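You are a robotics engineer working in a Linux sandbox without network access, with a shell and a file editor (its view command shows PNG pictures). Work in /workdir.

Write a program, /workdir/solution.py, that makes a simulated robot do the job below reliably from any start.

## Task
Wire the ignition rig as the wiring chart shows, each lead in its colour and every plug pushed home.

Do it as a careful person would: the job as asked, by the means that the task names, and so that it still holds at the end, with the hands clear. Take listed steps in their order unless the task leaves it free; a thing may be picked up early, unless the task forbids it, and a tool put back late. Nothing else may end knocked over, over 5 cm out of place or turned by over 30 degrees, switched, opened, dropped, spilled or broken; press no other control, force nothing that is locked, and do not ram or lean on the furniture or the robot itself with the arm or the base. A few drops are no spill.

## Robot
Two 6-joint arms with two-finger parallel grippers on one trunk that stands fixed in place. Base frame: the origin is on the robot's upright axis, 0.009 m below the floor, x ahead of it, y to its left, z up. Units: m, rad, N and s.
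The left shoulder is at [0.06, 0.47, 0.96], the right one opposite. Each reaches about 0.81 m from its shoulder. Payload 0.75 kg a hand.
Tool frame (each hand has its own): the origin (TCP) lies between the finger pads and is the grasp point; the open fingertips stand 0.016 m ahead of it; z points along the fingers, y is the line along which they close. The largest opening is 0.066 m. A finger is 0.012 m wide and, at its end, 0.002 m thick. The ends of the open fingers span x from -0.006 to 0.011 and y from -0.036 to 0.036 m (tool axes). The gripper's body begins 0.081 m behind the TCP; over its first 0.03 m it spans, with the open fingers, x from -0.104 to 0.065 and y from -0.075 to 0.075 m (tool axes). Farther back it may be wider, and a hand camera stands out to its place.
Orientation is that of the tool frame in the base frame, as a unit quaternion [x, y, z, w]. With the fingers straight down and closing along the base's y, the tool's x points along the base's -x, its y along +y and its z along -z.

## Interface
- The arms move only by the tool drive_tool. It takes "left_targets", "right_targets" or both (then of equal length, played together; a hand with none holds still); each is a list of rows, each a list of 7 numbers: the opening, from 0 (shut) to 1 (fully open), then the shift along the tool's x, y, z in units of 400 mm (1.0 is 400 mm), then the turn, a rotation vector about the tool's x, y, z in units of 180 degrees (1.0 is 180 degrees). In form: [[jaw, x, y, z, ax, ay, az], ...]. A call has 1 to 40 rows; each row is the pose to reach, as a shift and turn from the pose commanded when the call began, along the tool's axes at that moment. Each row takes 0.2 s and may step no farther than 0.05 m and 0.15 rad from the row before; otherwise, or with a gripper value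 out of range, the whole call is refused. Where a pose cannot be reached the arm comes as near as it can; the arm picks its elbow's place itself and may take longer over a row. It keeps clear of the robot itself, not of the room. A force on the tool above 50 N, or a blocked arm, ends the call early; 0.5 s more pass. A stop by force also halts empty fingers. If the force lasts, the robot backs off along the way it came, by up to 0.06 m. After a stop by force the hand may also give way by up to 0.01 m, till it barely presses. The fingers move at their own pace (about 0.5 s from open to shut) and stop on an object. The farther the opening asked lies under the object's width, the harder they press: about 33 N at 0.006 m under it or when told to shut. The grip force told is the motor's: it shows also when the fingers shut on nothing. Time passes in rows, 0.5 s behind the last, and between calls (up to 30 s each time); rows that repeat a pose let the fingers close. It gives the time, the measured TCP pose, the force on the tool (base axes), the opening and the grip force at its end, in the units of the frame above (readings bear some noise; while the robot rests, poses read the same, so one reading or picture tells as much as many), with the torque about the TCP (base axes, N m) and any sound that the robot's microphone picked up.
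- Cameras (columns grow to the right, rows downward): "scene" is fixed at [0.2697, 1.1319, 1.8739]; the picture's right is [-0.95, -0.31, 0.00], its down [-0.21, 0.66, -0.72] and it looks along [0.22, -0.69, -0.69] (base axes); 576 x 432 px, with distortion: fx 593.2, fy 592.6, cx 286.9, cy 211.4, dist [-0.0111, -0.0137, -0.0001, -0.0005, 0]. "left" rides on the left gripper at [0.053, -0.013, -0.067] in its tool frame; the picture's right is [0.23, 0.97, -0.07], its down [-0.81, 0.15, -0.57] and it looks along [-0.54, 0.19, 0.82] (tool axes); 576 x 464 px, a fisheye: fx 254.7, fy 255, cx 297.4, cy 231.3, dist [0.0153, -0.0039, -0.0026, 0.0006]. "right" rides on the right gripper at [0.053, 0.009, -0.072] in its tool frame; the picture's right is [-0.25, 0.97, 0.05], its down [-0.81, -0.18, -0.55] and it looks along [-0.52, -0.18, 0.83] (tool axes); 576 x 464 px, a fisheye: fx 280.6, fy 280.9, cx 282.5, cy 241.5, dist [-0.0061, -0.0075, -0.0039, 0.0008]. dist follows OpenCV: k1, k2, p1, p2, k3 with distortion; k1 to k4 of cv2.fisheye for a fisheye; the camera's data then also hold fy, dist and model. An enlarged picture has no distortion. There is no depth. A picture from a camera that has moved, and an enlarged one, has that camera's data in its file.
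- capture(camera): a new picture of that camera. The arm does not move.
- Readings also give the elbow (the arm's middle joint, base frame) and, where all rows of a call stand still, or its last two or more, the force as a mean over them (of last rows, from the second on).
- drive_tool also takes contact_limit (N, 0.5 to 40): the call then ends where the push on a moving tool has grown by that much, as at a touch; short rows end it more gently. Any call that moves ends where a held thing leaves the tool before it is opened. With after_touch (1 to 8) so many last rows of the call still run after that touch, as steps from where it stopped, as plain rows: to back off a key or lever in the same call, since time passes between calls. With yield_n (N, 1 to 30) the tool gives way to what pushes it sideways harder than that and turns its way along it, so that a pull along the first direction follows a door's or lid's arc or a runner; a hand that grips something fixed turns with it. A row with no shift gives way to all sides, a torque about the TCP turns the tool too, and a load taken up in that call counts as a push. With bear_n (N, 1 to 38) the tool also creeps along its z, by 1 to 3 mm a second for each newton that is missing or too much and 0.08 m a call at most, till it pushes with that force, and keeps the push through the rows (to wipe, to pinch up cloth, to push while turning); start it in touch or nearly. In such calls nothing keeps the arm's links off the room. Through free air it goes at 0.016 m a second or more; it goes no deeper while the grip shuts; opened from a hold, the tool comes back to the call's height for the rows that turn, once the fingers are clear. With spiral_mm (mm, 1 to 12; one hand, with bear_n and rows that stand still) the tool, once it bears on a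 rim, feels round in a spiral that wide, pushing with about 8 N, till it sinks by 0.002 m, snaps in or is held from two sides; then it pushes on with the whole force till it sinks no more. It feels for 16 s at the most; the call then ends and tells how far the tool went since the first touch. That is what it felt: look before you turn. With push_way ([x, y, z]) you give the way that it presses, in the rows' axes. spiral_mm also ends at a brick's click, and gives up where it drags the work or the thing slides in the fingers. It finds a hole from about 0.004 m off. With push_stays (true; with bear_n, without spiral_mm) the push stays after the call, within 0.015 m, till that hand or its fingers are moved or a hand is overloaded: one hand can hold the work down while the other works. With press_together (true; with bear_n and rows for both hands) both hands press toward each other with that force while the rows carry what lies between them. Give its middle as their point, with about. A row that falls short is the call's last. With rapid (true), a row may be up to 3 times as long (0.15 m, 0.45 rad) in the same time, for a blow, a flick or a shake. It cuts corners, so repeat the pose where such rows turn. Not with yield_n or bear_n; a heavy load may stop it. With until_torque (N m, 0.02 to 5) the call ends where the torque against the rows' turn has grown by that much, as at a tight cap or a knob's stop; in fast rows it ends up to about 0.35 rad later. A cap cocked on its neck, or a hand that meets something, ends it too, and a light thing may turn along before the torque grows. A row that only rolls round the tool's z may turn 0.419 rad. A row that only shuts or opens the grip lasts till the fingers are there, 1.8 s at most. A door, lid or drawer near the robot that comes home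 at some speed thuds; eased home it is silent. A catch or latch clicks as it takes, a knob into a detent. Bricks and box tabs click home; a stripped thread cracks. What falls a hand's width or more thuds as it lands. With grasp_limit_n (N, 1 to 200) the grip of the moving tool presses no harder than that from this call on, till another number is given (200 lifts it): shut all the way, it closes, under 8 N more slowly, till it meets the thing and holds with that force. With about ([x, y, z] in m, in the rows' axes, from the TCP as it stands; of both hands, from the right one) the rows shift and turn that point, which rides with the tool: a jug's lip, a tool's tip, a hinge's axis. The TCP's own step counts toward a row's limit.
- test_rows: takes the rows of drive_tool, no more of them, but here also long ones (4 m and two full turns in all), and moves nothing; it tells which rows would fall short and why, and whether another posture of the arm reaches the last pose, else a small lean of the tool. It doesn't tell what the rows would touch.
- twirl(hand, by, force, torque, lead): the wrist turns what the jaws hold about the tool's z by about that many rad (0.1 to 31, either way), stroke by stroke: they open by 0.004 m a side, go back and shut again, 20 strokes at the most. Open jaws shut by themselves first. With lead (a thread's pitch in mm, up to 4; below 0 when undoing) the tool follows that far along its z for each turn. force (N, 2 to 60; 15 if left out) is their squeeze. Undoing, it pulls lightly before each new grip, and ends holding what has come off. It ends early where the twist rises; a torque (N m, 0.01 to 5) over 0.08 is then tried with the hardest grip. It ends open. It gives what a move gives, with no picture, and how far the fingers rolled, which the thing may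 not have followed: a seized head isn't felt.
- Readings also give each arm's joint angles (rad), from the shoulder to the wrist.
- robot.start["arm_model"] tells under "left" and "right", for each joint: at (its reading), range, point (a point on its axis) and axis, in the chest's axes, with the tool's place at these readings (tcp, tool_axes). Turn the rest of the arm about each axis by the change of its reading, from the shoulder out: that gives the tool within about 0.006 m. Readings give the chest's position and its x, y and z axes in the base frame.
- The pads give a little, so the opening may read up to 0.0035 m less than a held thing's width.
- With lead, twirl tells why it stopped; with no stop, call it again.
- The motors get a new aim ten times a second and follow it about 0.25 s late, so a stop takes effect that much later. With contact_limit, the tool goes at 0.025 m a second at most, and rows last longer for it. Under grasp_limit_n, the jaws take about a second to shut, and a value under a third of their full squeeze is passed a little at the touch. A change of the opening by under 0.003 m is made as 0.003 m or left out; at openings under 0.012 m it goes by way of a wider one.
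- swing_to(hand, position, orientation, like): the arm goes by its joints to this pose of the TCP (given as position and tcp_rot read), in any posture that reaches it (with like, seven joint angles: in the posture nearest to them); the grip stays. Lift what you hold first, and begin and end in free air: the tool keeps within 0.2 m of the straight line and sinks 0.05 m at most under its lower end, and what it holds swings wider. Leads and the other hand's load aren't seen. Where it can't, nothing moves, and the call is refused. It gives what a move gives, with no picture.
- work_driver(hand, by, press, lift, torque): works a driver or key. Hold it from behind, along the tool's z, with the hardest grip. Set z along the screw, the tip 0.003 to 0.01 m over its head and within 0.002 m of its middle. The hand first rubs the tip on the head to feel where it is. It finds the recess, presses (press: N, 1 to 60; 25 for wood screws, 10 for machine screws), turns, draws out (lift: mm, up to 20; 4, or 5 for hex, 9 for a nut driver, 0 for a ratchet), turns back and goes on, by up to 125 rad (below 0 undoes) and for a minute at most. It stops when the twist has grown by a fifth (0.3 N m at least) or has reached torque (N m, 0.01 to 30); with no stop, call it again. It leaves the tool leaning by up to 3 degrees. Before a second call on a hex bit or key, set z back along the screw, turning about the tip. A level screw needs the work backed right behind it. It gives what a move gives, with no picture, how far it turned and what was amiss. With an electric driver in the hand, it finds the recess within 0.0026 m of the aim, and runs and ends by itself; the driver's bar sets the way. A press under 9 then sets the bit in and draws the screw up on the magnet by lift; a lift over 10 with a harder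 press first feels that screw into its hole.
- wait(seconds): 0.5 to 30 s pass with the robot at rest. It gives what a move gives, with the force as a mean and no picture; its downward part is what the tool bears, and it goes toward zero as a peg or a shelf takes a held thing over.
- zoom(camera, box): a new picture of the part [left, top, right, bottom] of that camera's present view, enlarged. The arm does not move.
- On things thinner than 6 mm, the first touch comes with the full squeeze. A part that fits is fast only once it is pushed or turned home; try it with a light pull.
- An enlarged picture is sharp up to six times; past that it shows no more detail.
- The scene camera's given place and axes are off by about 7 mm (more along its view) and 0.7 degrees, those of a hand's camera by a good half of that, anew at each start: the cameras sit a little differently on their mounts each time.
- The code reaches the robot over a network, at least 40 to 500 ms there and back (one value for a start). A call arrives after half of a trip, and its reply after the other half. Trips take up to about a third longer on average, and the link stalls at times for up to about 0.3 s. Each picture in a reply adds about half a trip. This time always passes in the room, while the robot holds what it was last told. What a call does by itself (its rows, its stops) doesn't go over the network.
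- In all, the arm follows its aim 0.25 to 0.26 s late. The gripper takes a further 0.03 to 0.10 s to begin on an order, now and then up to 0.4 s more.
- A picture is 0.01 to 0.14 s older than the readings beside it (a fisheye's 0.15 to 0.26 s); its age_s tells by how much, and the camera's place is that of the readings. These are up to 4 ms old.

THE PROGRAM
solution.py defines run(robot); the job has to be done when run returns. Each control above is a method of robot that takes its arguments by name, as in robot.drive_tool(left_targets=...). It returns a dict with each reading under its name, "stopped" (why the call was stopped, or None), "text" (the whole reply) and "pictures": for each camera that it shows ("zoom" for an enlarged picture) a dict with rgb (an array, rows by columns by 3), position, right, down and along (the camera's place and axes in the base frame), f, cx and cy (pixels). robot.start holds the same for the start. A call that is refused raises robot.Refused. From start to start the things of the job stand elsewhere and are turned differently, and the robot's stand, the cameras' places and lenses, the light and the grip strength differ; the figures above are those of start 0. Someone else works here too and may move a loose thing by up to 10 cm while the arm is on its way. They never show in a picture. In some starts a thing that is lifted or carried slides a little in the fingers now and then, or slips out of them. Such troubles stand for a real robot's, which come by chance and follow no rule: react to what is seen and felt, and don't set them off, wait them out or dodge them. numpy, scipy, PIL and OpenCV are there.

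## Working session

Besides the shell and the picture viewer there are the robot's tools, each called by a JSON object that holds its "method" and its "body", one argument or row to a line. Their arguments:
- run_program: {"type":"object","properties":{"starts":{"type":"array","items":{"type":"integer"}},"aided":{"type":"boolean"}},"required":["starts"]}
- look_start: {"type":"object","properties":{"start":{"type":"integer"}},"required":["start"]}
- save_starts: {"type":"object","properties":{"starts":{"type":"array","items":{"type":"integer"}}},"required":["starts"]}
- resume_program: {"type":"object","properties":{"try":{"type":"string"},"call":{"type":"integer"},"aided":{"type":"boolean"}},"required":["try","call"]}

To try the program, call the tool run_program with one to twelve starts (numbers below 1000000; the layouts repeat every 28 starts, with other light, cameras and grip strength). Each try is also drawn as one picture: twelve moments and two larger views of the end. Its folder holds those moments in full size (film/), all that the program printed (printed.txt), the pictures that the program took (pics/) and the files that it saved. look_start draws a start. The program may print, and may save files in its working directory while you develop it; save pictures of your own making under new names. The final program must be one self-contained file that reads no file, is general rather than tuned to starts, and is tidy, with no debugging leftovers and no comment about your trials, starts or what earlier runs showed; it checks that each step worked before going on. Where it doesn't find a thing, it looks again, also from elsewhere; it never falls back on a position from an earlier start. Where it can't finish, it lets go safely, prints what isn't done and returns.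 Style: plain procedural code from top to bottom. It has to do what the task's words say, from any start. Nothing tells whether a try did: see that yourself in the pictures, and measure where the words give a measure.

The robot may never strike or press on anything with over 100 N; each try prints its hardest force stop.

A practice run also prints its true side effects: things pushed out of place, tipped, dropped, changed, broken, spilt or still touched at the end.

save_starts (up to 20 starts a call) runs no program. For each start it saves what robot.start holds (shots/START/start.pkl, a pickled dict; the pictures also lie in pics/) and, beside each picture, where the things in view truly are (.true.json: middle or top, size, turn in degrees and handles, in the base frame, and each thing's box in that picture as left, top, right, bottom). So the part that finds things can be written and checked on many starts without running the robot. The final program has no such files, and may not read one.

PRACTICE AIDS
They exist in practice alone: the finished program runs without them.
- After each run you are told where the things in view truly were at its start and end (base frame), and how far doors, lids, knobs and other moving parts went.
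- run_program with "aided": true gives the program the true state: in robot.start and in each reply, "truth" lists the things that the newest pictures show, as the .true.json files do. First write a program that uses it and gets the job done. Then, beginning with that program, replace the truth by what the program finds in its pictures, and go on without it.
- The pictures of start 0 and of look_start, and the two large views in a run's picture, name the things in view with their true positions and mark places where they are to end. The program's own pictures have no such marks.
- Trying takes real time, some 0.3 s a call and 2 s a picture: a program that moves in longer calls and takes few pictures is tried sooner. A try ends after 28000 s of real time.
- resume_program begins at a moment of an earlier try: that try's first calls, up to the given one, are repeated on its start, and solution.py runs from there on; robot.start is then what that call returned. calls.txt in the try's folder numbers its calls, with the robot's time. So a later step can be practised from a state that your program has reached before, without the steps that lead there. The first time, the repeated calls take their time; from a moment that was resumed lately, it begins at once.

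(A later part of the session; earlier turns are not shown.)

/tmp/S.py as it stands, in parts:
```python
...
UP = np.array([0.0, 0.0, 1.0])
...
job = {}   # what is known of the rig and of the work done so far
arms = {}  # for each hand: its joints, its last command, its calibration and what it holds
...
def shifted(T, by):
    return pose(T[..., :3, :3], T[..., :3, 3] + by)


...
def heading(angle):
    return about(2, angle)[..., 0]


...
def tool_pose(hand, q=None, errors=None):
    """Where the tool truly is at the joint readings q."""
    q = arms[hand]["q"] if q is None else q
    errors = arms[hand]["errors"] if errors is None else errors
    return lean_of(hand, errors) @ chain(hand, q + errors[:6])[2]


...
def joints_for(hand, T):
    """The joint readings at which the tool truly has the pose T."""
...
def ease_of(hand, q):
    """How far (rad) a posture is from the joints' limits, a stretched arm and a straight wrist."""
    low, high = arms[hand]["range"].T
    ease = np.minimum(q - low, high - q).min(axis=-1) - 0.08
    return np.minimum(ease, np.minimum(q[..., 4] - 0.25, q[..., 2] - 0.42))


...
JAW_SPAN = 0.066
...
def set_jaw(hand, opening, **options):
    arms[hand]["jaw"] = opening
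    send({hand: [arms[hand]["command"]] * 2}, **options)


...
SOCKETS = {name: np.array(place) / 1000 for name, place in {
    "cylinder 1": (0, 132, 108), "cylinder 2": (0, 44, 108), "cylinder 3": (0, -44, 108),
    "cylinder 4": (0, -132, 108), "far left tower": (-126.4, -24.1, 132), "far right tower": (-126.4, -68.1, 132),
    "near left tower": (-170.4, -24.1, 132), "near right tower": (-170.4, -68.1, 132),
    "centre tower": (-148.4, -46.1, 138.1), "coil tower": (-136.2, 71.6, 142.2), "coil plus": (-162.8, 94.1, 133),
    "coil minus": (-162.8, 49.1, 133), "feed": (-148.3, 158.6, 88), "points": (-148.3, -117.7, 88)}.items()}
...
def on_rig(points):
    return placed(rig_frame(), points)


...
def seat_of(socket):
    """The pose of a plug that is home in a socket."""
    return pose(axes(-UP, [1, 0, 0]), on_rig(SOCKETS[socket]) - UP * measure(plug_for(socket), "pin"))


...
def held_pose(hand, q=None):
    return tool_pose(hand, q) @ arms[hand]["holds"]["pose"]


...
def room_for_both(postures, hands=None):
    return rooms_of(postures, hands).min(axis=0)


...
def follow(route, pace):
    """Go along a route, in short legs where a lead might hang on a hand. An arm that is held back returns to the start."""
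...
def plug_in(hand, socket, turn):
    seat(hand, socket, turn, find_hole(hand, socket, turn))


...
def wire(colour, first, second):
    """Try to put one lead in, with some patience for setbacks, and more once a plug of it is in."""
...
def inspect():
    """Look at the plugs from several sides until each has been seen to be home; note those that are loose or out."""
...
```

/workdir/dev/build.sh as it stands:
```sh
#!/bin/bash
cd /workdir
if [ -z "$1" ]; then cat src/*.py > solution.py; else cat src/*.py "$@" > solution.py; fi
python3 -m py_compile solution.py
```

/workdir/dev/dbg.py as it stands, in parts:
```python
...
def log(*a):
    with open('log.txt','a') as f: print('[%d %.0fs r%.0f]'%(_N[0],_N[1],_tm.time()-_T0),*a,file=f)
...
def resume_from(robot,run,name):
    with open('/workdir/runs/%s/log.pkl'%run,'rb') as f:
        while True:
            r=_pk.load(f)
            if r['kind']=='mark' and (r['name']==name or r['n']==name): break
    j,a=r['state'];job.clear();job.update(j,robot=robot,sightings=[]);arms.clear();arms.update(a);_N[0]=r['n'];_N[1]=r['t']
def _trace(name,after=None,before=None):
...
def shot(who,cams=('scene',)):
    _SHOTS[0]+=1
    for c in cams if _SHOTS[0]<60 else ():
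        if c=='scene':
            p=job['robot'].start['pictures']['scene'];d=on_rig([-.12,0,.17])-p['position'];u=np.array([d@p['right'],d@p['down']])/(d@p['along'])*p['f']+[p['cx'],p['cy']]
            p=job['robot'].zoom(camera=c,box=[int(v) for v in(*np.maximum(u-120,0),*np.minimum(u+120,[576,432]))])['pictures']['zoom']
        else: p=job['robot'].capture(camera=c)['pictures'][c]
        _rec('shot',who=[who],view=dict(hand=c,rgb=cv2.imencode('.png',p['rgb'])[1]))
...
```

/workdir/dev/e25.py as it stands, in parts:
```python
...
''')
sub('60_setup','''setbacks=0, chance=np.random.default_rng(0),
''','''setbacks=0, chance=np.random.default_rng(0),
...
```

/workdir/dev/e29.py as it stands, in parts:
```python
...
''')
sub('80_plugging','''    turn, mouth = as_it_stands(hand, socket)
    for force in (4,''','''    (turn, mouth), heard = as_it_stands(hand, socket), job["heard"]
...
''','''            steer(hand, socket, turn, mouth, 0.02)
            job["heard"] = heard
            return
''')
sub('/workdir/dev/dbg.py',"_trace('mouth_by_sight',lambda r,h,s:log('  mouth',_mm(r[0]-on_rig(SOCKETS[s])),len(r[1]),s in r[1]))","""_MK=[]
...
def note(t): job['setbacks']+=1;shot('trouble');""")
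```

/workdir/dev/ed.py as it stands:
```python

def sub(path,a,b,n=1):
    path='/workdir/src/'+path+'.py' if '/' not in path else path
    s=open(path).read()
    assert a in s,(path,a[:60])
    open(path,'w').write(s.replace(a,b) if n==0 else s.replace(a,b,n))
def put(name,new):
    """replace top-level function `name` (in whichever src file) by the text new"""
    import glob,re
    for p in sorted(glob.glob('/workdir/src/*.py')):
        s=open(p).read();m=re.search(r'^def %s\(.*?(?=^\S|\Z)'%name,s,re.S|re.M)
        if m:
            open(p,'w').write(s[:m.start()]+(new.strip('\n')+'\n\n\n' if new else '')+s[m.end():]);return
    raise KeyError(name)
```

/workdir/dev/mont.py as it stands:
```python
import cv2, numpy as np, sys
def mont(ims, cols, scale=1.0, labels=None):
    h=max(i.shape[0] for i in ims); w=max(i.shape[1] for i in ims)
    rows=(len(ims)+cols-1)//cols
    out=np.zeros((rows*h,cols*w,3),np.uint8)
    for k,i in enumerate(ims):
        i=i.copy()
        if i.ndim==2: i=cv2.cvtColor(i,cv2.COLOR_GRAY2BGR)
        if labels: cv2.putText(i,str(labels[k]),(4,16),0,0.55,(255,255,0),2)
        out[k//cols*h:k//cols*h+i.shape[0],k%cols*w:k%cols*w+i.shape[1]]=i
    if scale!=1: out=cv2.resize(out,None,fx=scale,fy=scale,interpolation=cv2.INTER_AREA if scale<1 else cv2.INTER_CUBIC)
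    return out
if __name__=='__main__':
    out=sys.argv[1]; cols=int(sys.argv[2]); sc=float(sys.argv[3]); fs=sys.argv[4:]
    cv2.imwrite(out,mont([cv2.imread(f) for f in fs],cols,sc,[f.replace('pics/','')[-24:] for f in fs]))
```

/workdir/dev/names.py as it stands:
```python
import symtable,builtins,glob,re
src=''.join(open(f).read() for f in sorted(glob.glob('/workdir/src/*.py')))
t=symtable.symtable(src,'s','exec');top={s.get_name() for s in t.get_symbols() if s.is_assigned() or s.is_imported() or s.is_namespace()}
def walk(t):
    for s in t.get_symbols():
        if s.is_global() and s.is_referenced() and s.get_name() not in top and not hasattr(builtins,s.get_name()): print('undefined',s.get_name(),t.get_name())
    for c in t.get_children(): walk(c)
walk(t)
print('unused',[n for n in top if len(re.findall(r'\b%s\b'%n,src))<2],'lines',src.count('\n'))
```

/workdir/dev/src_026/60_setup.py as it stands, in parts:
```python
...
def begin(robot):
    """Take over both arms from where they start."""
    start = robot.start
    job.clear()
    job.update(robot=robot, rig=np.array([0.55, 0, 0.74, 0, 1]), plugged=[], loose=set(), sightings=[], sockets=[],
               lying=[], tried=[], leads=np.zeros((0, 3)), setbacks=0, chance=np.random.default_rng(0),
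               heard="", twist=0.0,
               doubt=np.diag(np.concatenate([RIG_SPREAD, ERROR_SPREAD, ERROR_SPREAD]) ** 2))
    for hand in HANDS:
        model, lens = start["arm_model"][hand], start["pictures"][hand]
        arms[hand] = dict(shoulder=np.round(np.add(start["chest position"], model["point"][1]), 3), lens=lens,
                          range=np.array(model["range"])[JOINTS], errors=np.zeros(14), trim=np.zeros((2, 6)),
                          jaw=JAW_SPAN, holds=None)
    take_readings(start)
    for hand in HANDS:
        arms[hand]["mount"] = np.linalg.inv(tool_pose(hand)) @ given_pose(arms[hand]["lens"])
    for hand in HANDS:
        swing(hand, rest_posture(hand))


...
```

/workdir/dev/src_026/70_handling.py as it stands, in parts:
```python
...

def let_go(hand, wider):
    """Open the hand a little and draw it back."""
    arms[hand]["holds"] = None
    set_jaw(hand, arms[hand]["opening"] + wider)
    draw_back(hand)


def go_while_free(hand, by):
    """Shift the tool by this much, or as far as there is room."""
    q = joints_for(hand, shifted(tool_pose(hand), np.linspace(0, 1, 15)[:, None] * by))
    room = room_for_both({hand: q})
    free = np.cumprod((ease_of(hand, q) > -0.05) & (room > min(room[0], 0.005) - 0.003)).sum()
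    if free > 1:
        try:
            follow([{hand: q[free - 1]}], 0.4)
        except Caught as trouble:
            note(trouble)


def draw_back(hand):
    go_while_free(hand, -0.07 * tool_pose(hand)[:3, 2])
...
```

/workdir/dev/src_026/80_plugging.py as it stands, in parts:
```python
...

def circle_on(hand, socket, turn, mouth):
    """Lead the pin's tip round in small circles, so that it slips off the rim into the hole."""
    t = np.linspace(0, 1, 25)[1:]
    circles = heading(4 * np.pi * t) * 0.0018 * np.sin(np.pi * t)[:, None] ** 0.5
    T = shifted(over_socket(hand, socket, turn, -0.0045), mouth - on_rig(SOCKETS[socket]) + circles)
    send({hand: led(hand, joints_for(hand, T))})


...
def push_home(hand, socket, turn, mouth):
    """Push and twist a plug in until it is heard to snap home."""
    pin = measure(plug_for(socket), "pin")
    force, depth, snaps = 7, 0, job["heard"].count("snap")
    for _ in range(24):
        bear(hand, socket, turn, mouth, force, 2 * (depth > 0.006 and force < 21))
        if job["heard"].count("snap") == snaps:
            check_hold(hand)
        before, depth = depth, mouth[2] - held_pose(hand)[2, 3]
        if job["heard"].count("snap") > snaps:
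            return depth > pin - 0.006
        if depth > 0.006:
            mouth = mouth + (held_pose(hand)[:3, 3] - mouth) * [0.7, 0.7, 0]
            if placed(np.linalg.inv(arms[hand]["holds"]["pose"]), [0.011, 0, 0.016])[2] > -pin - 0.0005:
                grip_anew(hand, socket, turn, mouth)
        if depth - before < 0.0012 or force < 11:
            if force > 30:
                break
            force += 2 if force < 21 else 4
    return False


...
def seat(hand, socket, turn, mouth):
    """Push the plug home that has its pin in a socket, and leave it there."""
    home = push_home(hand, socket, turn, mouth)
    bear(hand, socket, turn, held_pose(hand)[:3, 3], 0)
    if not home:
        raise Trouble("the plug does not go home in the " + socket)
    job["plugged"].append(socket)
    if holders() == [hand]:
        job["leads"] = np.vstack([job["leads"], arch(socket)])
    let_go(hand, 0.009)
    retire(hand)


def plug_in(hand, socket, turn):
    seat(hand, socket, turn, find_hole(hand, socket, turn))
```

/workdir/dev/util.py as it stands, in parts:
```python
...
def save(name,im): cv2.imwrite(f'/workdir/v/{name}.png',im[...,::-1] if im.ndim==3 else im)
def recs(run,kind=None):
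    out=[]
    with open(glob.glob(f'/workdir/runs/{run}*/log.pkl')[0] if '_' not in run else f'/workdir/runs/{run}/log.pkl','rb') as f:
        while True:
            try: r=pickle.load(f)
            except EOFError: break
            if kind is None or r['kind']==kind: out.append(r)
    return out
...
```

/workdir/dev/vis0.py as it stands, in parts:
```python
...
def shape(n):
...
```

View /workdir/v/views.png

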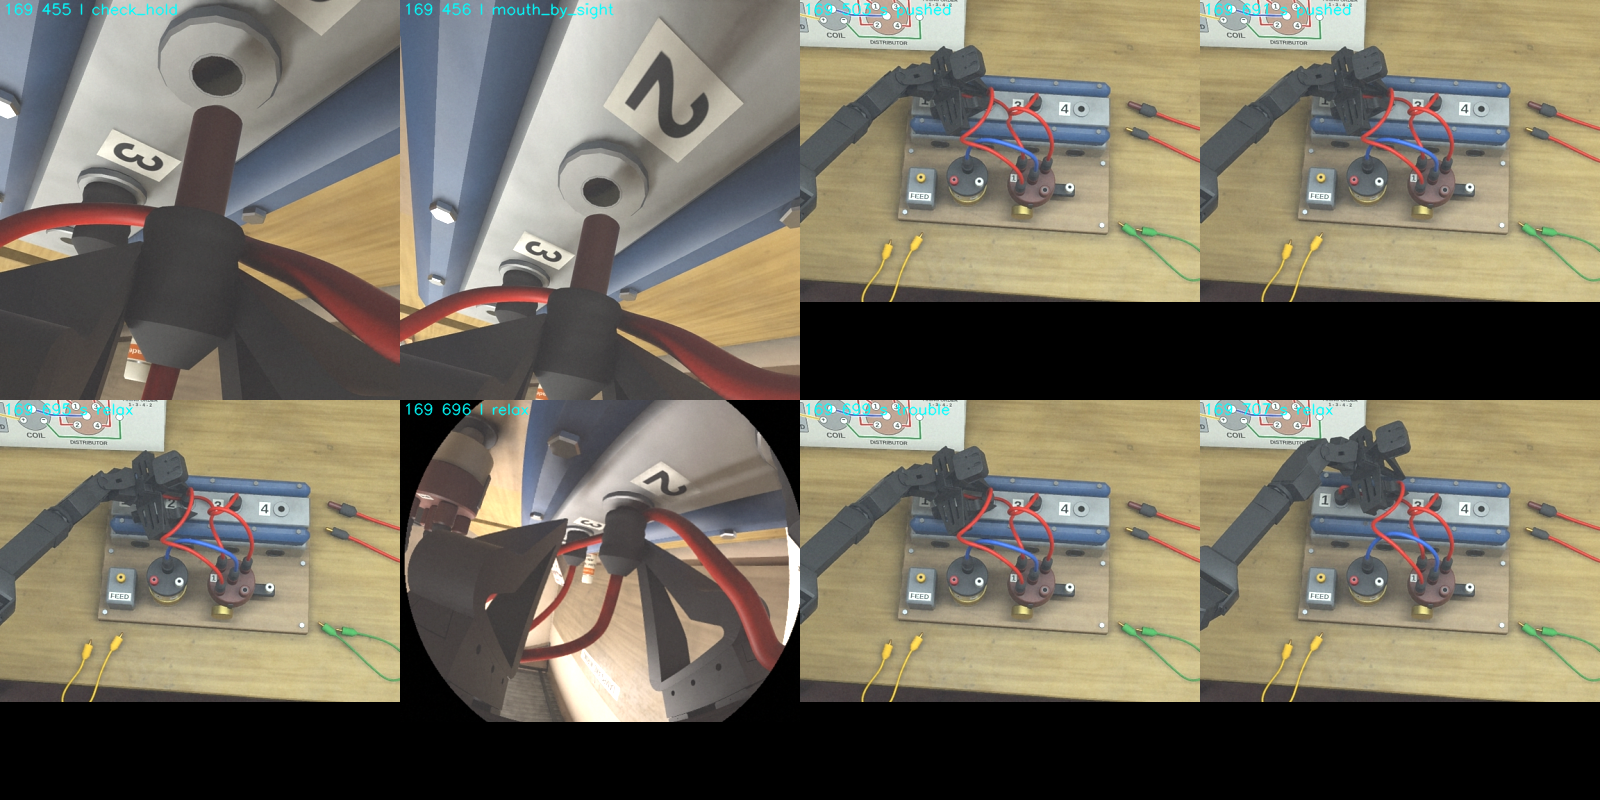

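```bash
cd /workdir; python3 - <<'E'
import glob,re,collections
import numpy as np
S=collections.defaultdict(list)
for d in sorted(glob.glob('runs/02[456]_*')):
    L=open(d+'/log.txt').read().split('\n');s=None
    for i,l in enumerate(L):
        m=re.search(r'MARK push_home (\w+) (.*)',l)
        if m: s=m.group(2).strip()
        if 'snap' in l and s:
            for l2 in L[i:i+3]:
                m=re.search(r'bear (\S+) -> (\S+) (\S+) (\S+) F',l2)
                if m:
                    k='long' if 'cyl' in s else 'short' if 'tower' in s else 'bullet'
                    S[k].append((float(m.group(1)),float(m.group(4)),d[-3:]));break
for k,v in S.items():
    f=np.array([a[0] for a in v]);z=np.array([a[1] for a in v])
    print(k,len(v),dict(sorted(collections.Counter(f).items())),np.percentile(z,[0,2,10,50,90,98,100]))
    print([a for a in v if a[0]>20], sorted(v,key=lambda a:-a[1])[:5])
E
sed -n 1,16p src/50_plugs.py
```

```text
short 215 {np.float64(7.0): 1, np.float64(9.0): 81, np.float64(11.0): 131, np.float64(13.0): 1, np.float64(15.0): 1} [-16.8   -16.072 -15.6   -14.6   -13.4   -12.728  -3.2  ]
[] [(11.0, -3.2, '119'), (11.0, -12.3, '125'), (11.0, -12.4, '195'), (11.0, -12.5, '149'), (11.0, -12.7, '125')]
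long 140 {np.float64(9.0): 2, np.float64(11.0): 121, np.float64(13.0): 7, np.float64(15.0): 5, np.float64(17.0): 2, np.float64(19.0): 2, np.float64(33.0): 1} [-30.9  -30.4  -29.71 -27.9  -25.79 -24.9  -24.7 ]
[(33.0, -26.1, '169')] [(11.0, -24.7, '195'), (11.0, -24.8, '125'), (11.0, -24.9, '125'), (11.0, -24.9, '125'), (11.0, -25.1, '121')]
bullet 135 {np.float64(7.0): 1, np.float64(9.0): 77, np.float64(11.0): 54, np.float64(13.0): 3} [-14.7   -14.296 -13.46  -12.6   -11.8   -11.3   -10.8  ]
[] [(11.0, -10.8, '149'), (9.0, -11.0, '120'), (9.0, -11.3, '147'), (11.0, -11.3, '156'), (11.0, -11.3, '188')]
# ---------------------------------------------------------------- seeing plugs
# A plug's frame has its origin at the tip of the pin and its z axis pointing out of the pin.

PLUGS = {kind: dict(zip(("pin", "pin radius", "length", "radius", "end radius"), np.array(measures) / 1000))
         for kind, measures in {"long": (27.65, 5.87, 60.45, 11.65, 4.75), "short": (14.25, 3.77, 49.3, 9.0, 4.8),
                                "bullet": (12.2, 2.5, 41.1, 8.15, 3.25)}.items()}
PADS = np.array([0.0025, 0, 0.004])  # the middle of the pads in the tool frame
# The faces of a fingertip, with y counted from its pad: outward direction and offset.
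WEDGE = np.array([(0, -1, 0, -0.0005), (0, 1, 0.25, 0.007), (1, 0, 0.3, 0.0155), (-1, 0, 0.3, 0.011),
                  (0, 0, 1, 0.0165), (0, 0, -1, 0.02)])
# Each colour's hue and how far that may be off, in degrees, and its least saturation.
TINTS = {"red": (1, 16, 0.36), "blue": (220, 18, 0.3), "yellow": (50, 16, 0.52), "green": (125, 35, 0.27)}
COLOURS = {"long": ["red"], "short": ["red", "blue"], "bullet": ["yellow", "green"]}


def measure(kind, name):
```

```bash
cd /workdir/dev; cat > /tmp/e.py <<'E'
from ed import *
sub('80_plugging','''def circle_on(''','''def come_down_beside(hand, socket):
    """Lower the plug beside a socket where it has jammed, each time on another side, for a lead may lie over the hole."""
    ahead = np.arctan2(*tool_pose(hand)[1::-1, 2])
    beside = on_rig(SOCKETS[socket]) + 0.022 * heading(ahead + 2.4 * (job["jams"].count(socket) - 1))
    for height in (0.07, 0.015):
        go_while_free(hand, beside + UP * height - held_pose(hand)[:3, 3])


def circle_on(''')
sub('80_plugging','''            if force > 30:
                break''','''            if force > min(20 + 3 * job["jams"].count(socket), 30):
                break''')
sub('80_plugging','''            job["heard"] = heard
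            return''','''            job["heard"] = heard
            go_while_free(hand, UP * 0.05)
            return''')
sub('80_plugging','''    if not home:
        raise''','''    if not home:
        job["jams"].append(socket)
        raise''')
sub('80_plugging','''def plug_in(hand, socket, turn):
''','''def plug_in(hand, socket, turn):
    if socket in job["jams"]:
        come_down_beside(hand, socket)
''')
sub('60_setup','lying=[], tried=[], leads','lying=[], tried=[], jams=[], leads')
put('let_go','''
def let_go(hand, wider):
    """Open the hand a little and draw it back; if something holds it, open it wider."""
    arms[hand]["holds"] = None
    for _ in range(3):
        set_jaw(hand, min(arms[hand]["opening"] + wider, JAW_SPAN))
        if go_while_free(hand, -0.07 * tool_pose(hand)[:3, 2]):
            break
''')
put('go_while_free','''
def go_while_free(hand, by):
    """Shift the tool by this much, or as far as there is room; gives whether nothing held it back."""
    q = joints_for(hand, shifted(tool_pose(hand), np.linspace(0, 1, 15)[:, None] * by))
    room = room_for_both({hand: q})
    free = np.cumprod((ease_of(hand, q) > -0.05) & (room > min(room[0], 0.005) - 0.003)).sum()
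    try:
        follow([{hand: q[free - 1]}] if free > 1 else [], 0.4)
    except Caught as trouble:
        note(trouble)
        return False
    return True
''')
put('draw_back','')
E
python3 - < /tmp/e.py; grep -n "draw_back" ../src/*; python3 names.py; cat e29.py; sed -n '1,3p;450,456p' ../runs/026_start169/calls.txt | cut -c1-120
```

```text
unused ['run'] lines 2351
from ed import *
sub('55_room','''            gone = 0
            try:
                move({hand: way[k] for hand, way in ways.items()}, pace, 0.02 if set(ways) & set(holders()) else 0.012)
''','''            gone, give = 0, 0.012 if risky[:k].any() and not set(ways) & set(holders()) else 0.02
            try:
                move({hand: way[k] for hand, way in ways.items()}, pace, give)
''')
put('state_of','''
def state_of(hand, camera, socket):
    """What a camera sees at a socket: a plug that is "home", "likely" home or "loose", an "empty" hole, or nothing."""
    kind, home = plug_for(socket), seat_of(socket)
    view = dict(look_at_plug(hand, dict(kind=kind, pose=home), 0.015)[0], pose=camera)
    T, fit = best_fit([view], kind, [shifted(home, UP * z) for z in (0, 0.004, 0.008, 0.013)],
                      spread_of(home, (0.001, 0.001, 0.005), 0.03), 0.003)
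    if fit > 0.55 and T[2, 3] < home[2, 3] + 0.0015:
        return "home" if fit > 0.72 else "likely"
    if fit > 0.7:
        return "loose"
    points, tangents = ring(HOLES[kind])
    uv, normals = outline(view, on_rig(points + SOCKETS[socket]), tangents @ rig_frame()[:3, :3].T)
    if inside(view, uv).all():
        shift = np.array(cv2.minMaxLoc(outline_scores(view, uv, normals, (10, 10)))[3]) - 10
        if outline_shift(view, uv + shift, normals)[1] > 0.7:
            return "empty"
    return None
''')
put('inspect','''
def inspect():
    """Look at the plugs from several sides until each has been seen to be home; note those that are loose or out."""
    states = {socket: [] for socket in job["plugged"]}
    for hand, bearing in (("left", -1.2), ("right", 1.2), ("left", -0.3), ("right", 0.3), ("left", -1.8), ("right", 1.8)):
        doubtful = [socket for socket, seen in states.items()
                    if "home" not in seen and max(map(seen.count, ("likely", "empty"))) < 2]
        if not doubtful:
            break
        try:
            retire(OTHER[hand])
            set_jaw(hand, JAW_SPAN)
            watch(hand, on_rig(np.mean([SOCKETS[socket] for socket in doubtful], axis=0)), 0.27, 0.17, heading(bearing))
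            view = look(hand, on_rig([-0.07, 0, 0.1]), 0.75)
            if len(locate(view)) > 4:
                for socket in doubtful:
                    states[socket].append(state_of(hand, view["pose"], socket))
        except (Trouble, job["robot"].Refused) as trouble:
            note(trouble)
    for socket, seen in states.items():
        if "home" in seen or seen.count("likely") > seen.count("loose") + seen.count("empty"):
            job["loose"].discard(socket)
        elif "loose" in seen:
            job["loose"].add(socket)
        elif "empty" in seen or len(seen) > 4:
            job["plugged"].remove(socket)
            job["loose"].discard(socket)
    free_hands()
''')
put('run','''
def run(robot):
    try:
        begin(robot)
        find_rig()
        for hand in HANDS:
            calibrate_arm(hand)
        for attempts in (3, 3, 2, 1, 1):
            if is_wired(*SOCKETS):
                break
            job["heard"] = ""
            for step in plan_wiring():
                for _ in range(attempts):
                    if wire(*step):
                        break
                if "pop" in job["heard"]:  # a plug has come out: see which before other leads are laid over it
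                    break
            inspect()
    except (Trouble, robot.Refused) as trouble:
        note(trouble)
    for colour, a, b in WIRING:
        if not is_wired(a, b):
            print("Not done: the %s lead from the %s to the %s." % (colour, a, b))
''')
sub('80_plugging','''    turn, mouth = as_it_stands(hand, socket)
    for force in (4,''','''    (turn, mouth), heard = as_it_stands(hand, socket), job["heard"]
    for force in (4,''')
sub('80_plugging','''            steer(hand, socket, turn, mouth, 0.02)
            return
''','''            steer(hand, socket, turn, mouth, 0.02)
            job["heard"] = heard
            return
''')
sub('/workdir/dev/dbg.py',"_trace('mouth_by_sight',lambda r,h,s:log('  mouth',_mm(r[0]-on_rig(SOCKETS[s])),len(r[1]),s in r[1]))","""_MK=[]
_trace('locate',lambda r,*a:_MK.__setitem__(slice(None),r))
_trace('mouth_by_sight',lambda r,h,s,o:log('  mouth',_mm(r-on_rig(SOCKETS[s])),len(_MK),s in _MK))
_trace('plug_in',before=lambda *a:log('  twist %.0f'%np.degrees(job['twist'])))""")
sub('/workdir/dev/dbg.py',"def note(t): job['setbacks']+=1;","""_SHOTS=[0]
def shot(who,cams=('scene',)):
    _SHOTS[0]+=1
    for c in cams if _SHOTS[0]<60 else ():
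        if c=='scene':
            p=job['robot'].start['pictures']['scene'];d=on_rig([-.12,0,.17])-p['position'];u=np.array([d@p['right'],d@p['down']])/(d@p['along'])*p['f']+[p['cx'],p['cy']]
            p=job['robot'].zoom(camera=c,box=[int(v) for v in(*np.maximum(u-120,0),*np.minimum(u+120,[576,432]))])['pictures']['zoom']
        else: p=job['robot'].capture(camera=c)['pictures'][c]
        _rec('shot',who=[who],view=dict(hand=c,rgb=cv2.imencode('.png',p['rgb'])[1]))
_trace('relax',before=lambda h:(log('RELAX',h,_f(arms[h]['force'])),shot('relax',('scene',h))))
_trace('push_home',lambda r,*a:shot('pushed'))
def note(t): job['setbacks']+=1;shot('trouble');""")
1 1.5 s swing_to
2 3.6 s swing_to
3 4.6 s drive_tool
450 977.1 s drive_tool
451 981.3 s drive_tool
452 982.9 s drive_tool
453 983.9 s drive_tool
454 986.3 s drive_tool
455 986.4 s zoom
456 986.7 s zoom
```

```bash
cd /workdir; grep -l "resume_from" dev/*.py /tmp/*.py 2>/dev/null; grep -n "jams" src/*.py | cut -c1-150; python3 -c "import sys;sys.path.insert(0,'dev')"; cat dev/util.py | head -40
```

```text
dev/dbg.py
dev/e6.py
dev/e7.py
dev/e8.py
dev/e9.py
src/60_setup.py:18:               lying=[], tried=[], jams=[], leads=np.zeros((0, 3)), setbacks=0, chance=np.random.default_rng(0),
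src/80_plugging.py:121:    beside = on_rig(SOCKETS[socket]) + 0.022 * heading(ahead + 2.4 * (job["jams"].count(socket) - 1))
src/80_plugging.py:185:            if force > min(20 + 3 * job["jams"].count(socket), 30):
src/80_plugging.py:232:        job["jams"].append(socket)
src/80_plugging.py:242:    if socket in job["jams"]:
import sys,pickle,cv2,numpy as np,glob
sys.path.insert(0,'/workdir/dev')
from mont import mont
def load(run):
    st,L=pickle.load(open(f'/workdir/runs/{run}/log.pkl','rb'))
    for r in L:
        for p in r['pictures'].values(): p['rgb']=cv2.imdecode(p['rgb'],1)
    return st,L
def save(name,im): cv2.imwrite(f'/workdir/v/{name}.png',im[...,::-1] if im.ndim==3 else im)
def recs(run,kind=None):
    out=[]
    with open(glob.glob(f'/workdir/runs/{run}*/log.pkl')[0] if '_' not in run else f'/workdir/runs/{run}/log.pkl','rb') as f:
        while True:
            try: r=pickle.load(f)
            except EOFError: break
            if kind is None or r['kind']==kind: out.append(r)
    return out
def source(extra=()):
    import types
    m=types.ModuleType('S');txt=''.join(open(f).read() for f in sorted(glob.glob('/workdir/src/*.py'))+list(extra))
    open('/tmp/S.py','w').write(txt);exec(compile(txt,'/tmp/S.py','exec'),m.__dict__);return m
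def restore(S,r):
    import copy
    j,a=copy.deepcopy(r['state']);S.job.clear();S.job.update(j);S.arms.clear();S.arms.update(a)
    if 'view' in r:
        v=dict(r['view']);v['hands']=[(np.linalg.inv(S.tool_pose(h))@v['pose'],a[h]['opening']) for h in a];v['rgb']=cv2.imdecode(v['rgb'],1);return S.prepared(v)
np.set_printoptions(precision=4,suppress=True,linewidth=200)
def draw(S,v,plugs,gain=1.2):
    im=np.clip(v['rgb']*gain,0,255).astype(np.uint8)
    for p in plugs:
        _,uv,_=S.plug_outline(v,p['kind'],p['pose'],.0012)
        for u in uv: cv2.circle(im,tuple(np.rint(u*8).astype(int)),6,(0,255,255),-1,cv2.LINE_AA,3)
        if len(uv): cv2.putText(im,'%s %s %.2f'%(p.get('colour',''),p['kind'][0],p['fit']),tuple((uv.mean(0)+[10,-10]).astype(int)),0,.5,(255,255,255),1,cv2.LINE_AA)
    return im
```

```bash
cd /workdir; cat dev/e9.py; cat > dev/r1.py <<'E'

def _run(robot):
    resume_from(robot,'026_start169',453)
    job['jams']=[]
    parts=list(job['parts'].values())
    log(parts)
    second=job['parts']['left']
    first=dict(second,socket='near left tower',kind='short')
    T=held_pose('left');R=seat_of('cylinder 2')[:3,:3].T@T[:3,:3]
    try: plug_in('left','cylinder 2',np.arctan2(R[1,0],R[0,0]))
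    except Trouble as t: note(t)
    _turn=turn_to
    def tt(c,s):
        n=job['setbacks'];_turn(c,s);job['setbacks']=n if c else 0
    globals()['turn_to']=tt
    wire('red',first,second)
    shot('end');inspect()
_trace('come_down_beside',lambda r,h,s:shot('beside',('scene',h)),lambda h,s:shot('before',('scene',h)))
E
dev/build.sh dev/dbg.py dev/r1.py
```

```text
def twist(h,mouth,amp):
    a=arms[h];c=a['command'];T=tool_pose(h);q0=joints_for(h,T);rows=[]
    for k in range(1,17):
        R=rotation(UP*amp*np.sin(k*np.pi/4))
        rows.append(c+joints_for(h,pose(R,mouth-R@mouth)@T)-q0)
    send({h:rows});log('  twist',amp,_mm(held_pose(h)[:3,3]-mouth),_f(a['force']),_f(np.degrees(held_pose(h)[:2,2])))
def run(robot):
    resume_from(robot,'014_start18',80)
    wait(.5);check_hold('left');check_hold('right')
    for h,s in (('left','cylinder 1'),('right','far left tower')):
      try:
        q, merit = ways_in(h, s)
        choice = best_of(merit+np.where(room_for_both({h:q[:,1]})>0.002,0,-np.inf), "reach");turn=TURNS[choice];log(choice)
        travel({h: q[choice, 0]}, 0.6)
        mouth=find_hole(h,s,turn);mark('in')
        for F in (5,9,9,11): bear(h,s,turn,mouth,F)
        mouth[:2]=held_pose(h)[:2,3]
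        for F in (12,12,12,16,16,20,20,24,28,32):
            bear(h,s,turn,mouth,F)
            if F<22: twist(h,mouth,.1)
            check_hold(h);log('   ->',_mm(held_pose(h)[:3,3]-mouth),_f(np.degrees(held_pose(h)[:2,2])))
        bear(h,s,turn,mouth,0)
      except Trouble as e: log(e)
      look(OTHER[h],mouth+UP*.02,.25);look(h,mouth+UP*.02,.5)
```

{"method": "resume_program", "body": {
  "try": "026_start169",
  "call": 453
}}

```text
start 169: the program ran to its end; ended at 1046 s after 36 calls; force stops 0; side effects: ig lead1 b is still touched; ig lead2 is still touched; picture: runs/027_start169/film.png
truly, at the start (base frame, m): red plug lead middle [0.597, 0.514, 0.754]; short black plug middle [0.553, 0.416, 0.758], turned 81.0 degrees; long black plug middle [0.603, 0.4, 0.76], turned 41.0 degrees; red plug lead middle [0.531, 0.48, 0.759]; short black plug middle [0.436, 0.435, 0.758], turned 130.0 degrees; long black plug middle [0.447, 0.409, 0.76], turned 175.0 degrees; red plug lead middle [0.578, -0.251, 0.758]; short black plug middle [0.48, -0.213, 0.757], turned 43.0 degrees; long black plug middle [0.498, -0.171, 0.76], turned -30.0 degrees; red plug lead middle [0.641, -0.251, 0.754]; short black plug middle [0.637, -0.144, 0.757], turned 79.0 degrees; long black plug middle [0.689, -0.148, 0.76], turned 119.0 degrees; blue coil lead middle [0.362, 0.04, 0.754]; short black plug middle [0.322, 0.178, 0.757], turned -160.0 degrees; short black plug middle [0.392, -0.101, 0.757], turned 142.0 degrees; yellow wire middle [0.248, 0.28, 0.751]
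truly, at the end (base frame, m): red plug lead middle [0.504, 0.131, 0.949]; short black plug middle [0.443, 0.066, 0.888], turned -138.0 degrees; long black plug middle [0.601, 0.152, 0.86], turned 157.0 degrees; red plug lead middle [0.564, 0.142, 0.893]; short black plug middle [0.486, 0.071, 0.888], turned 156.0 degrees; long black plug middle [0.59, 0.237, 0.856], turned -146.0 degrees; red plug lead middle [0.539, 0.065, 0.965]; short black plug middle [0.491, 0.028, 0.889], turned -89.0 degrees; long black plug middle [0.611, 0.066, 0.856], turned 147.0 degrees; red plug lead middle [0.641, -0.251, 0.754]; short black plug middle [0.637, -0.144, 0.757], turned 53.0 degrees; long black plug middle [0.689, -0.148, 0.76], turned 119.0 degrees; blue coil lead middle [0.468, 0.104, 0.972]; short black plug middle [0.465, 0.163, 0.898], turned -63.0 degrees; short black plug middle [0.467, 0.047, 0.894], turned 131.0 degrees; yellow wire middle [0.248, 0.28, 0.751]
```

```bash
cd /workdir; tail -22 runs/027_start169/log.txt | cut -c1-200
```

```text
[478 1020s r1411]   bear 11 -> 0.2 0.3 -22.9 F -3.7 0.2 19.0 tilt 0.4 0.3
[479 1020s r1413]  hold left 0.69 36.7 -0.3 32.0 phi 51.6 long open 20.2 bite 14.0 proud/shallow 17.1 0.7
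[480 1026s r1435]   bear 13 -> 0.1 -0.1 -23.4 F -2.8 -1.1 20.0 tilt 0.5 0.1
[481 1026s r1437]  hold left 0.69 36.5 -0.4 32.2 phi 51.1 long open 20.2 bite 14.0 proud/shallow 17.1 0.6
[482 1032s r1456]   bear 15 -> 0.1 0.2 -23.5 F -7.9 0.2 23.5 tilt 0.5 0.1
[483 1032s r1458]  hold left 0.67 36.4 -0.5 32.3 phi 51.0 long open 20.2 bite 14.1 proud/shallow 17.1 0.6
[484 1038s r1478]   bear 17 -> -0.1 0.1 -23.5 F -7.0 0.9 24.7 tilt 0.4 0.0
[485 1038s r1480]  hold left 0.67 36.3 -0.5 32.4 phi 50.7 long open 20.2 bite 14.1 proud/shallow 17.0 0.6
[486 1044s r1498]   bear 19 -> -0.0 0.1 -23.6 F -8.5 1.0 27.4 tilt 0.4 -0.0
[487 1044s r1500]  hold left 0.69 36.2 -0.5 32.4 phi 50.6 long open 20.2 bite 14.1 proud/shallow 17.0 0.6
[488 1046s r1507]   bear 21 -> -0.0 0.1 -23.6 F -4.6 0.8 30.0 tilt 0.4 -0.0
[489 1046s r1510]  hold left 0.70 36.2 -0.6 32.4 phi 50.6 long open 20.2 bite 14.1 proud/shallow 17.0 0.6
[489 1046s r1510] Traceback (most recent call last):
  File "solution.py", line 2391, in run
  File "solution.py", line 2455, in _run
  File "solution.py", line 2078, in plug_in
  File "solution.py", line 2063, in seat
  File "solution.py", line 2420, in <lambda>
  File "solution.py", line 2415, in shot
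KeyError: 'scene'

[489 1046s r1510] END real 1510 cpu 11
```

```bash
cd /workdir; sed -i "s|    job\['jams'\]=\[\]|    job['jams']=[];robot.start=dict(robot.start,pictures=robot._r.capture(camera='scene')['pictures']);_N[0]+=1|" dev/r1.py; dev/build.sh dev/dbg.py dev/r1.py; grep -n jams dev/r1.py
```

```text
4:    job['jams']=[];robot.start=dict(robot.start,pictures=robot._r.capture(camera='scene')['pictures']);_N[0]+=1
```

{"method": "resume_program", "body": {
  "try": "026_start169",
  "call": 453
}}

```text
start 169: the program ran to its end; ended at 1166 s after 112 calls; force stops 2, the hardest at 60 N; side effects: none; picture: runs/028_start169/film.png
truly, at the start (base frame, m): red plug lead middle [0.597, 0.514, 0.754]; short black plug middle [0.553, 0.416, 0.758], turned 81.0 degrees; long black plug middle [0.603, 0.4, 0.76], turned 41.0 degrees; red plug lead middle [0.531, 0.48, 0.759]; short black plug middle [0.436, 0.435, 0.758], turned 130.0 degrees; long black plug middle [0.447, 0.409, 0.76], turned 175.0 degrees; red plug lead middle [0.578, -0.251, 0.758]; short black plug middle [0.48, -0.213, 0.757], turned 43.0 degrees; long black plug middle [0.498, -0.171, 0.76], turned -30.0 degrees; red plug lead middle [0.641, -0.251, 0.754]; short black plug middle [0.637, -0.144, 0.757], turned 79.0 degrees; long black plug middle [0.689, -0.148, 0.76], turned 119.0 degrees; blue coil lead middle [0.362, 0.04, 0.754]; short black plug middle [0.322, 0.178, 0.757], turned -160.0 degrees; short black plug middle [0.392, -0.101, 0.757], turned 142.0 degrees; yellow wire middle [0.248, 0.28, 0.751]
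truly, at the end (base frame, m): red plug lead middle [0.504, 0.131, 0.948]; short black plug middle [0.443, 0.066, 0.888], turned -142.0 degrees; long black plug middle [0.601, 0.152, 0.859], turned 159.0 degrees; red plug lead middle [0.568, 0.139, 0.899]; short black plug middle [0.486, 0.071, 0.888], turned 156.0 degrees; long black plug middle [0.59, 0.237, 0.856], turned -146.0 degrees; red plug lead middle [0.539, 0.065, 0.965]; short black plug middle [0.491, 0.028, 0.889], turned -89.0 degrees; long black plug middle [0.611, 0.066, 0.856], turned 147.0 degrees; red plug lead middle [0.641, -0.251, 0.754]; short black plug middle [0.637, -0.144, 0.757], turned 53.0 degrees; long black plug middle [0.689, -0.148, 0.76], turned 119.0 degrees; blue coil lead middle [0.468, 0.104, 0.972]; short black plug middle [0.465, 0.163, 0.898], turned -63.0 degrees; short black plug middle [0.467, 0.047, 0.894], turned 131.0 degrees; yellow wire middle [0.248, 0.28, 0.751]
```

```bash
cd /workdir; grep -v " hold " runs/028_start169/log.txt | tail -52 | cut -c1-170
```

```text
[454 984s r2] MARK plug_in left cylinder 2
[455 986s r7]   steer 8.0 -> 1.4 -0.0 10.5 F -11.0 5.2 3.0
[457 986s r10]   mouth -0.3 -0.6 0.0 7 True
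[458 989s r13]   steer 6.0 -> 1.3 -1.3 11.1 F 10.3 -4.5 0.6
[459 990s r16]   steer 3.5 -> 0.8 -1.4 8.4 F 1.1 -0.6 5.5
[460 991s r18]   steer 3.0 -> -0.6 -0.5 7.0 F -9.8 1.3 3.7
[461 992s r20]   steer 2.5 -> 1.8 -0.9 5.4 F -6.4 1.3 5.3
[462 993s r23]   steer 2.0 -> 0.1 -2.2 2.5 F 3.1 -2.9 6.7
[463 994s r26]   steer 1.7 -> -0.7 -0.5 1.0 F -5.2 0.0 4.3
[464 994s r28]   steer 1.4 -> -0.6 -0.6 1.9 F -5.2 0.9 2.9
[465 995s r30]   steer 1.2 -> -0.1 -0.3 2.0 F 1.8 -1.6 3.8
[466 996s r32]   steer -3.0 -> 1.1 -1.3 0.3 F 1.8 -3.3 7.6
[467 998s r37]   bear 1.5 -> -0.7 -0.7 -2.5 F -4.8 1.2 7.6 tilt 0.0 0.1
[467 998s r37] MARK push_home left cylinder 2
[468 999s r41]   bear 7 -> 1.0 0.6 -5.9 F -1.2 -0.6 12.6 tilt 0.2 0.3
[470 1001s r46]   bear 9 -> 0.9 0.8 -7.3 F 3.2 -0.4 17.8 tilt 0.2 0.3
[472 1006s r61]   bear 11 -> -0.1 0.4 -16.2 F 0.9 -2.9 12.9 tilt -0.1 0.5
[474 1011s r75]   bear 11 -> -0.1 0.7 -22.9 F 1.2 -2.4 15.5 tilt 0.2 0.5
[476 1016s r91]   bear 11 -> 0.1 0.1 -25.2 F -3.4 -0.1 17.7 tilt 0.1 0.4
[478 1022s r107] TEXT ['heard: snap']
[478 1022s r107]   bear 11 -> 0.1 0.4 -26.3 F -5.7 0.4 17.5 tilt 0.2 0.4
[480 1024s r111]   bear 0 -> -0.2 -0.0 0.3 F 4.6 -3.2 0.9 tilt 0.2 0.4
[482 1027s r121] TEXT ['stopped in row 6 (left hand): the force on the tool passed its limit at 50 N (the readings are from after the stop); the commanded pose is now the
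[482 1027s r121] RELAX left 1.3 -4.0 -2.1
[487 1030s r128] TROUBLE the arm was stopped in row 6 (left hand): the force on the tool passed its limit at 50 N (the readings are from after the stop); the commanded po
[489 1034s r137] RELAX left 12.0 -10.1 -4.2
[493 1036s r145] TEXT ['stopped in row 5 (left hand): the force on the tool passed its limit at 60 N (the readings are from after the stop); the commanded pose is now the
[493 1036s r145] RELAX left -2.1 3.3 3.7
[497 1037s r149] TROUBLE the arm was stopped in row 5 (left hand): the force on the tool passed its limit at 60 N (the readings are from after the stop); the commanded po
[505 1055s r163] MARK wire red
[505 1055s r163] MARK recover 
[513 1067s r170] MARK inspect 
[517 1073s r175]   stands left far right tower None ['0.23']
[518 1073s r176]   stands left cylinder 3 home ['0.80']
[519 1073s r177]   stands left far left tower likely ['0.68']
[520 1073s r178]   stands left cylinder 1 home ['0.92']
[521 1073s r178]   stands left centre tower likely ['0.63']
[522 1073s r179]   stands left coil tower likely ['0.64']
[523 1073s r180]   stands left near left tower home ['0.81']
[524 1073s r181]   stands left cylinder 2 loose ['0.83']
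[529 1085s r188]   stands right far right tower likely ['0.71']
[530 1085s r189]   stands right far left tower likely ['0.64']
[531 1085s r190]   stands right centre tower home ['0.75']
[532 1085s r191]   stands right coil tower likely ['0.71']
[533 1085s r191]   stands right cylinder 2 loose ['0.73']
[538 1098s r200]   stands left far right tower likely ['0.55']
[539 1098s r201]   stands left cylinder 2 None ['0.45']
[546 1113s r211]   stands right cylinder 2 None ['0.69']
[556 1136s r226]   stands left cylinder 2 None ['0.61']
[563 1156s r239]   stands right cylinder 2 loose ['0.76']
[565 1166s r245] INSPECTED 8 {'cylinder 2'}
[565 1166s r245] END real 245 cpu 9
```

```bash
cd /workdir/dev; python3 - <<'E'
from util import *
ims=[]
for run,key in (('026_start169',0),('025_start143',0),('025_start144',0),('026_start190',0)):
    R=recs(run)
    n=[r['n'] for r in R if r['kind']=='mark' and r['name'].startswith('plug_in') and 'cylinder 2' in r['name']][0]
    sh=[r for r in R if r['kind']=='shot' and r['who'][0]=='pushed' and r['n']<n]
    for r in sh[-3:-1]:
        im=cv2.imdecode(r['view']['rgb'],1);h,w=im.shape[:2]
        im=cv2.resize(im[h//8:h*7//8,w//2-h*3//8:w//2+h*3//8],(400,400),interpolation=cv2.INTER_CUBIC)
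        im=np.clip(im*1.3,0,255).astype(np.uint8);cv2.putText(im,'%s %d'%(run[9:],r['n']),(3,14),0,.5,(0,255,255),1,cv2.LINE_AA);ims.append(im)
    r=[r for r in R if r['kind']=='view' and r['n']>n and r['who'][0]=='mouth_by_sight'][0]
    ims.append(cv2.resize(cv2.imdecode(r['view']['rgb'],1),(400,400),interpolation=cv2.INTER_AREA))
save('views',np.hstack([np.vstack(ims[i:i+3]) for i in range(0,12,3)]))
E
```

```text
(no output)
```

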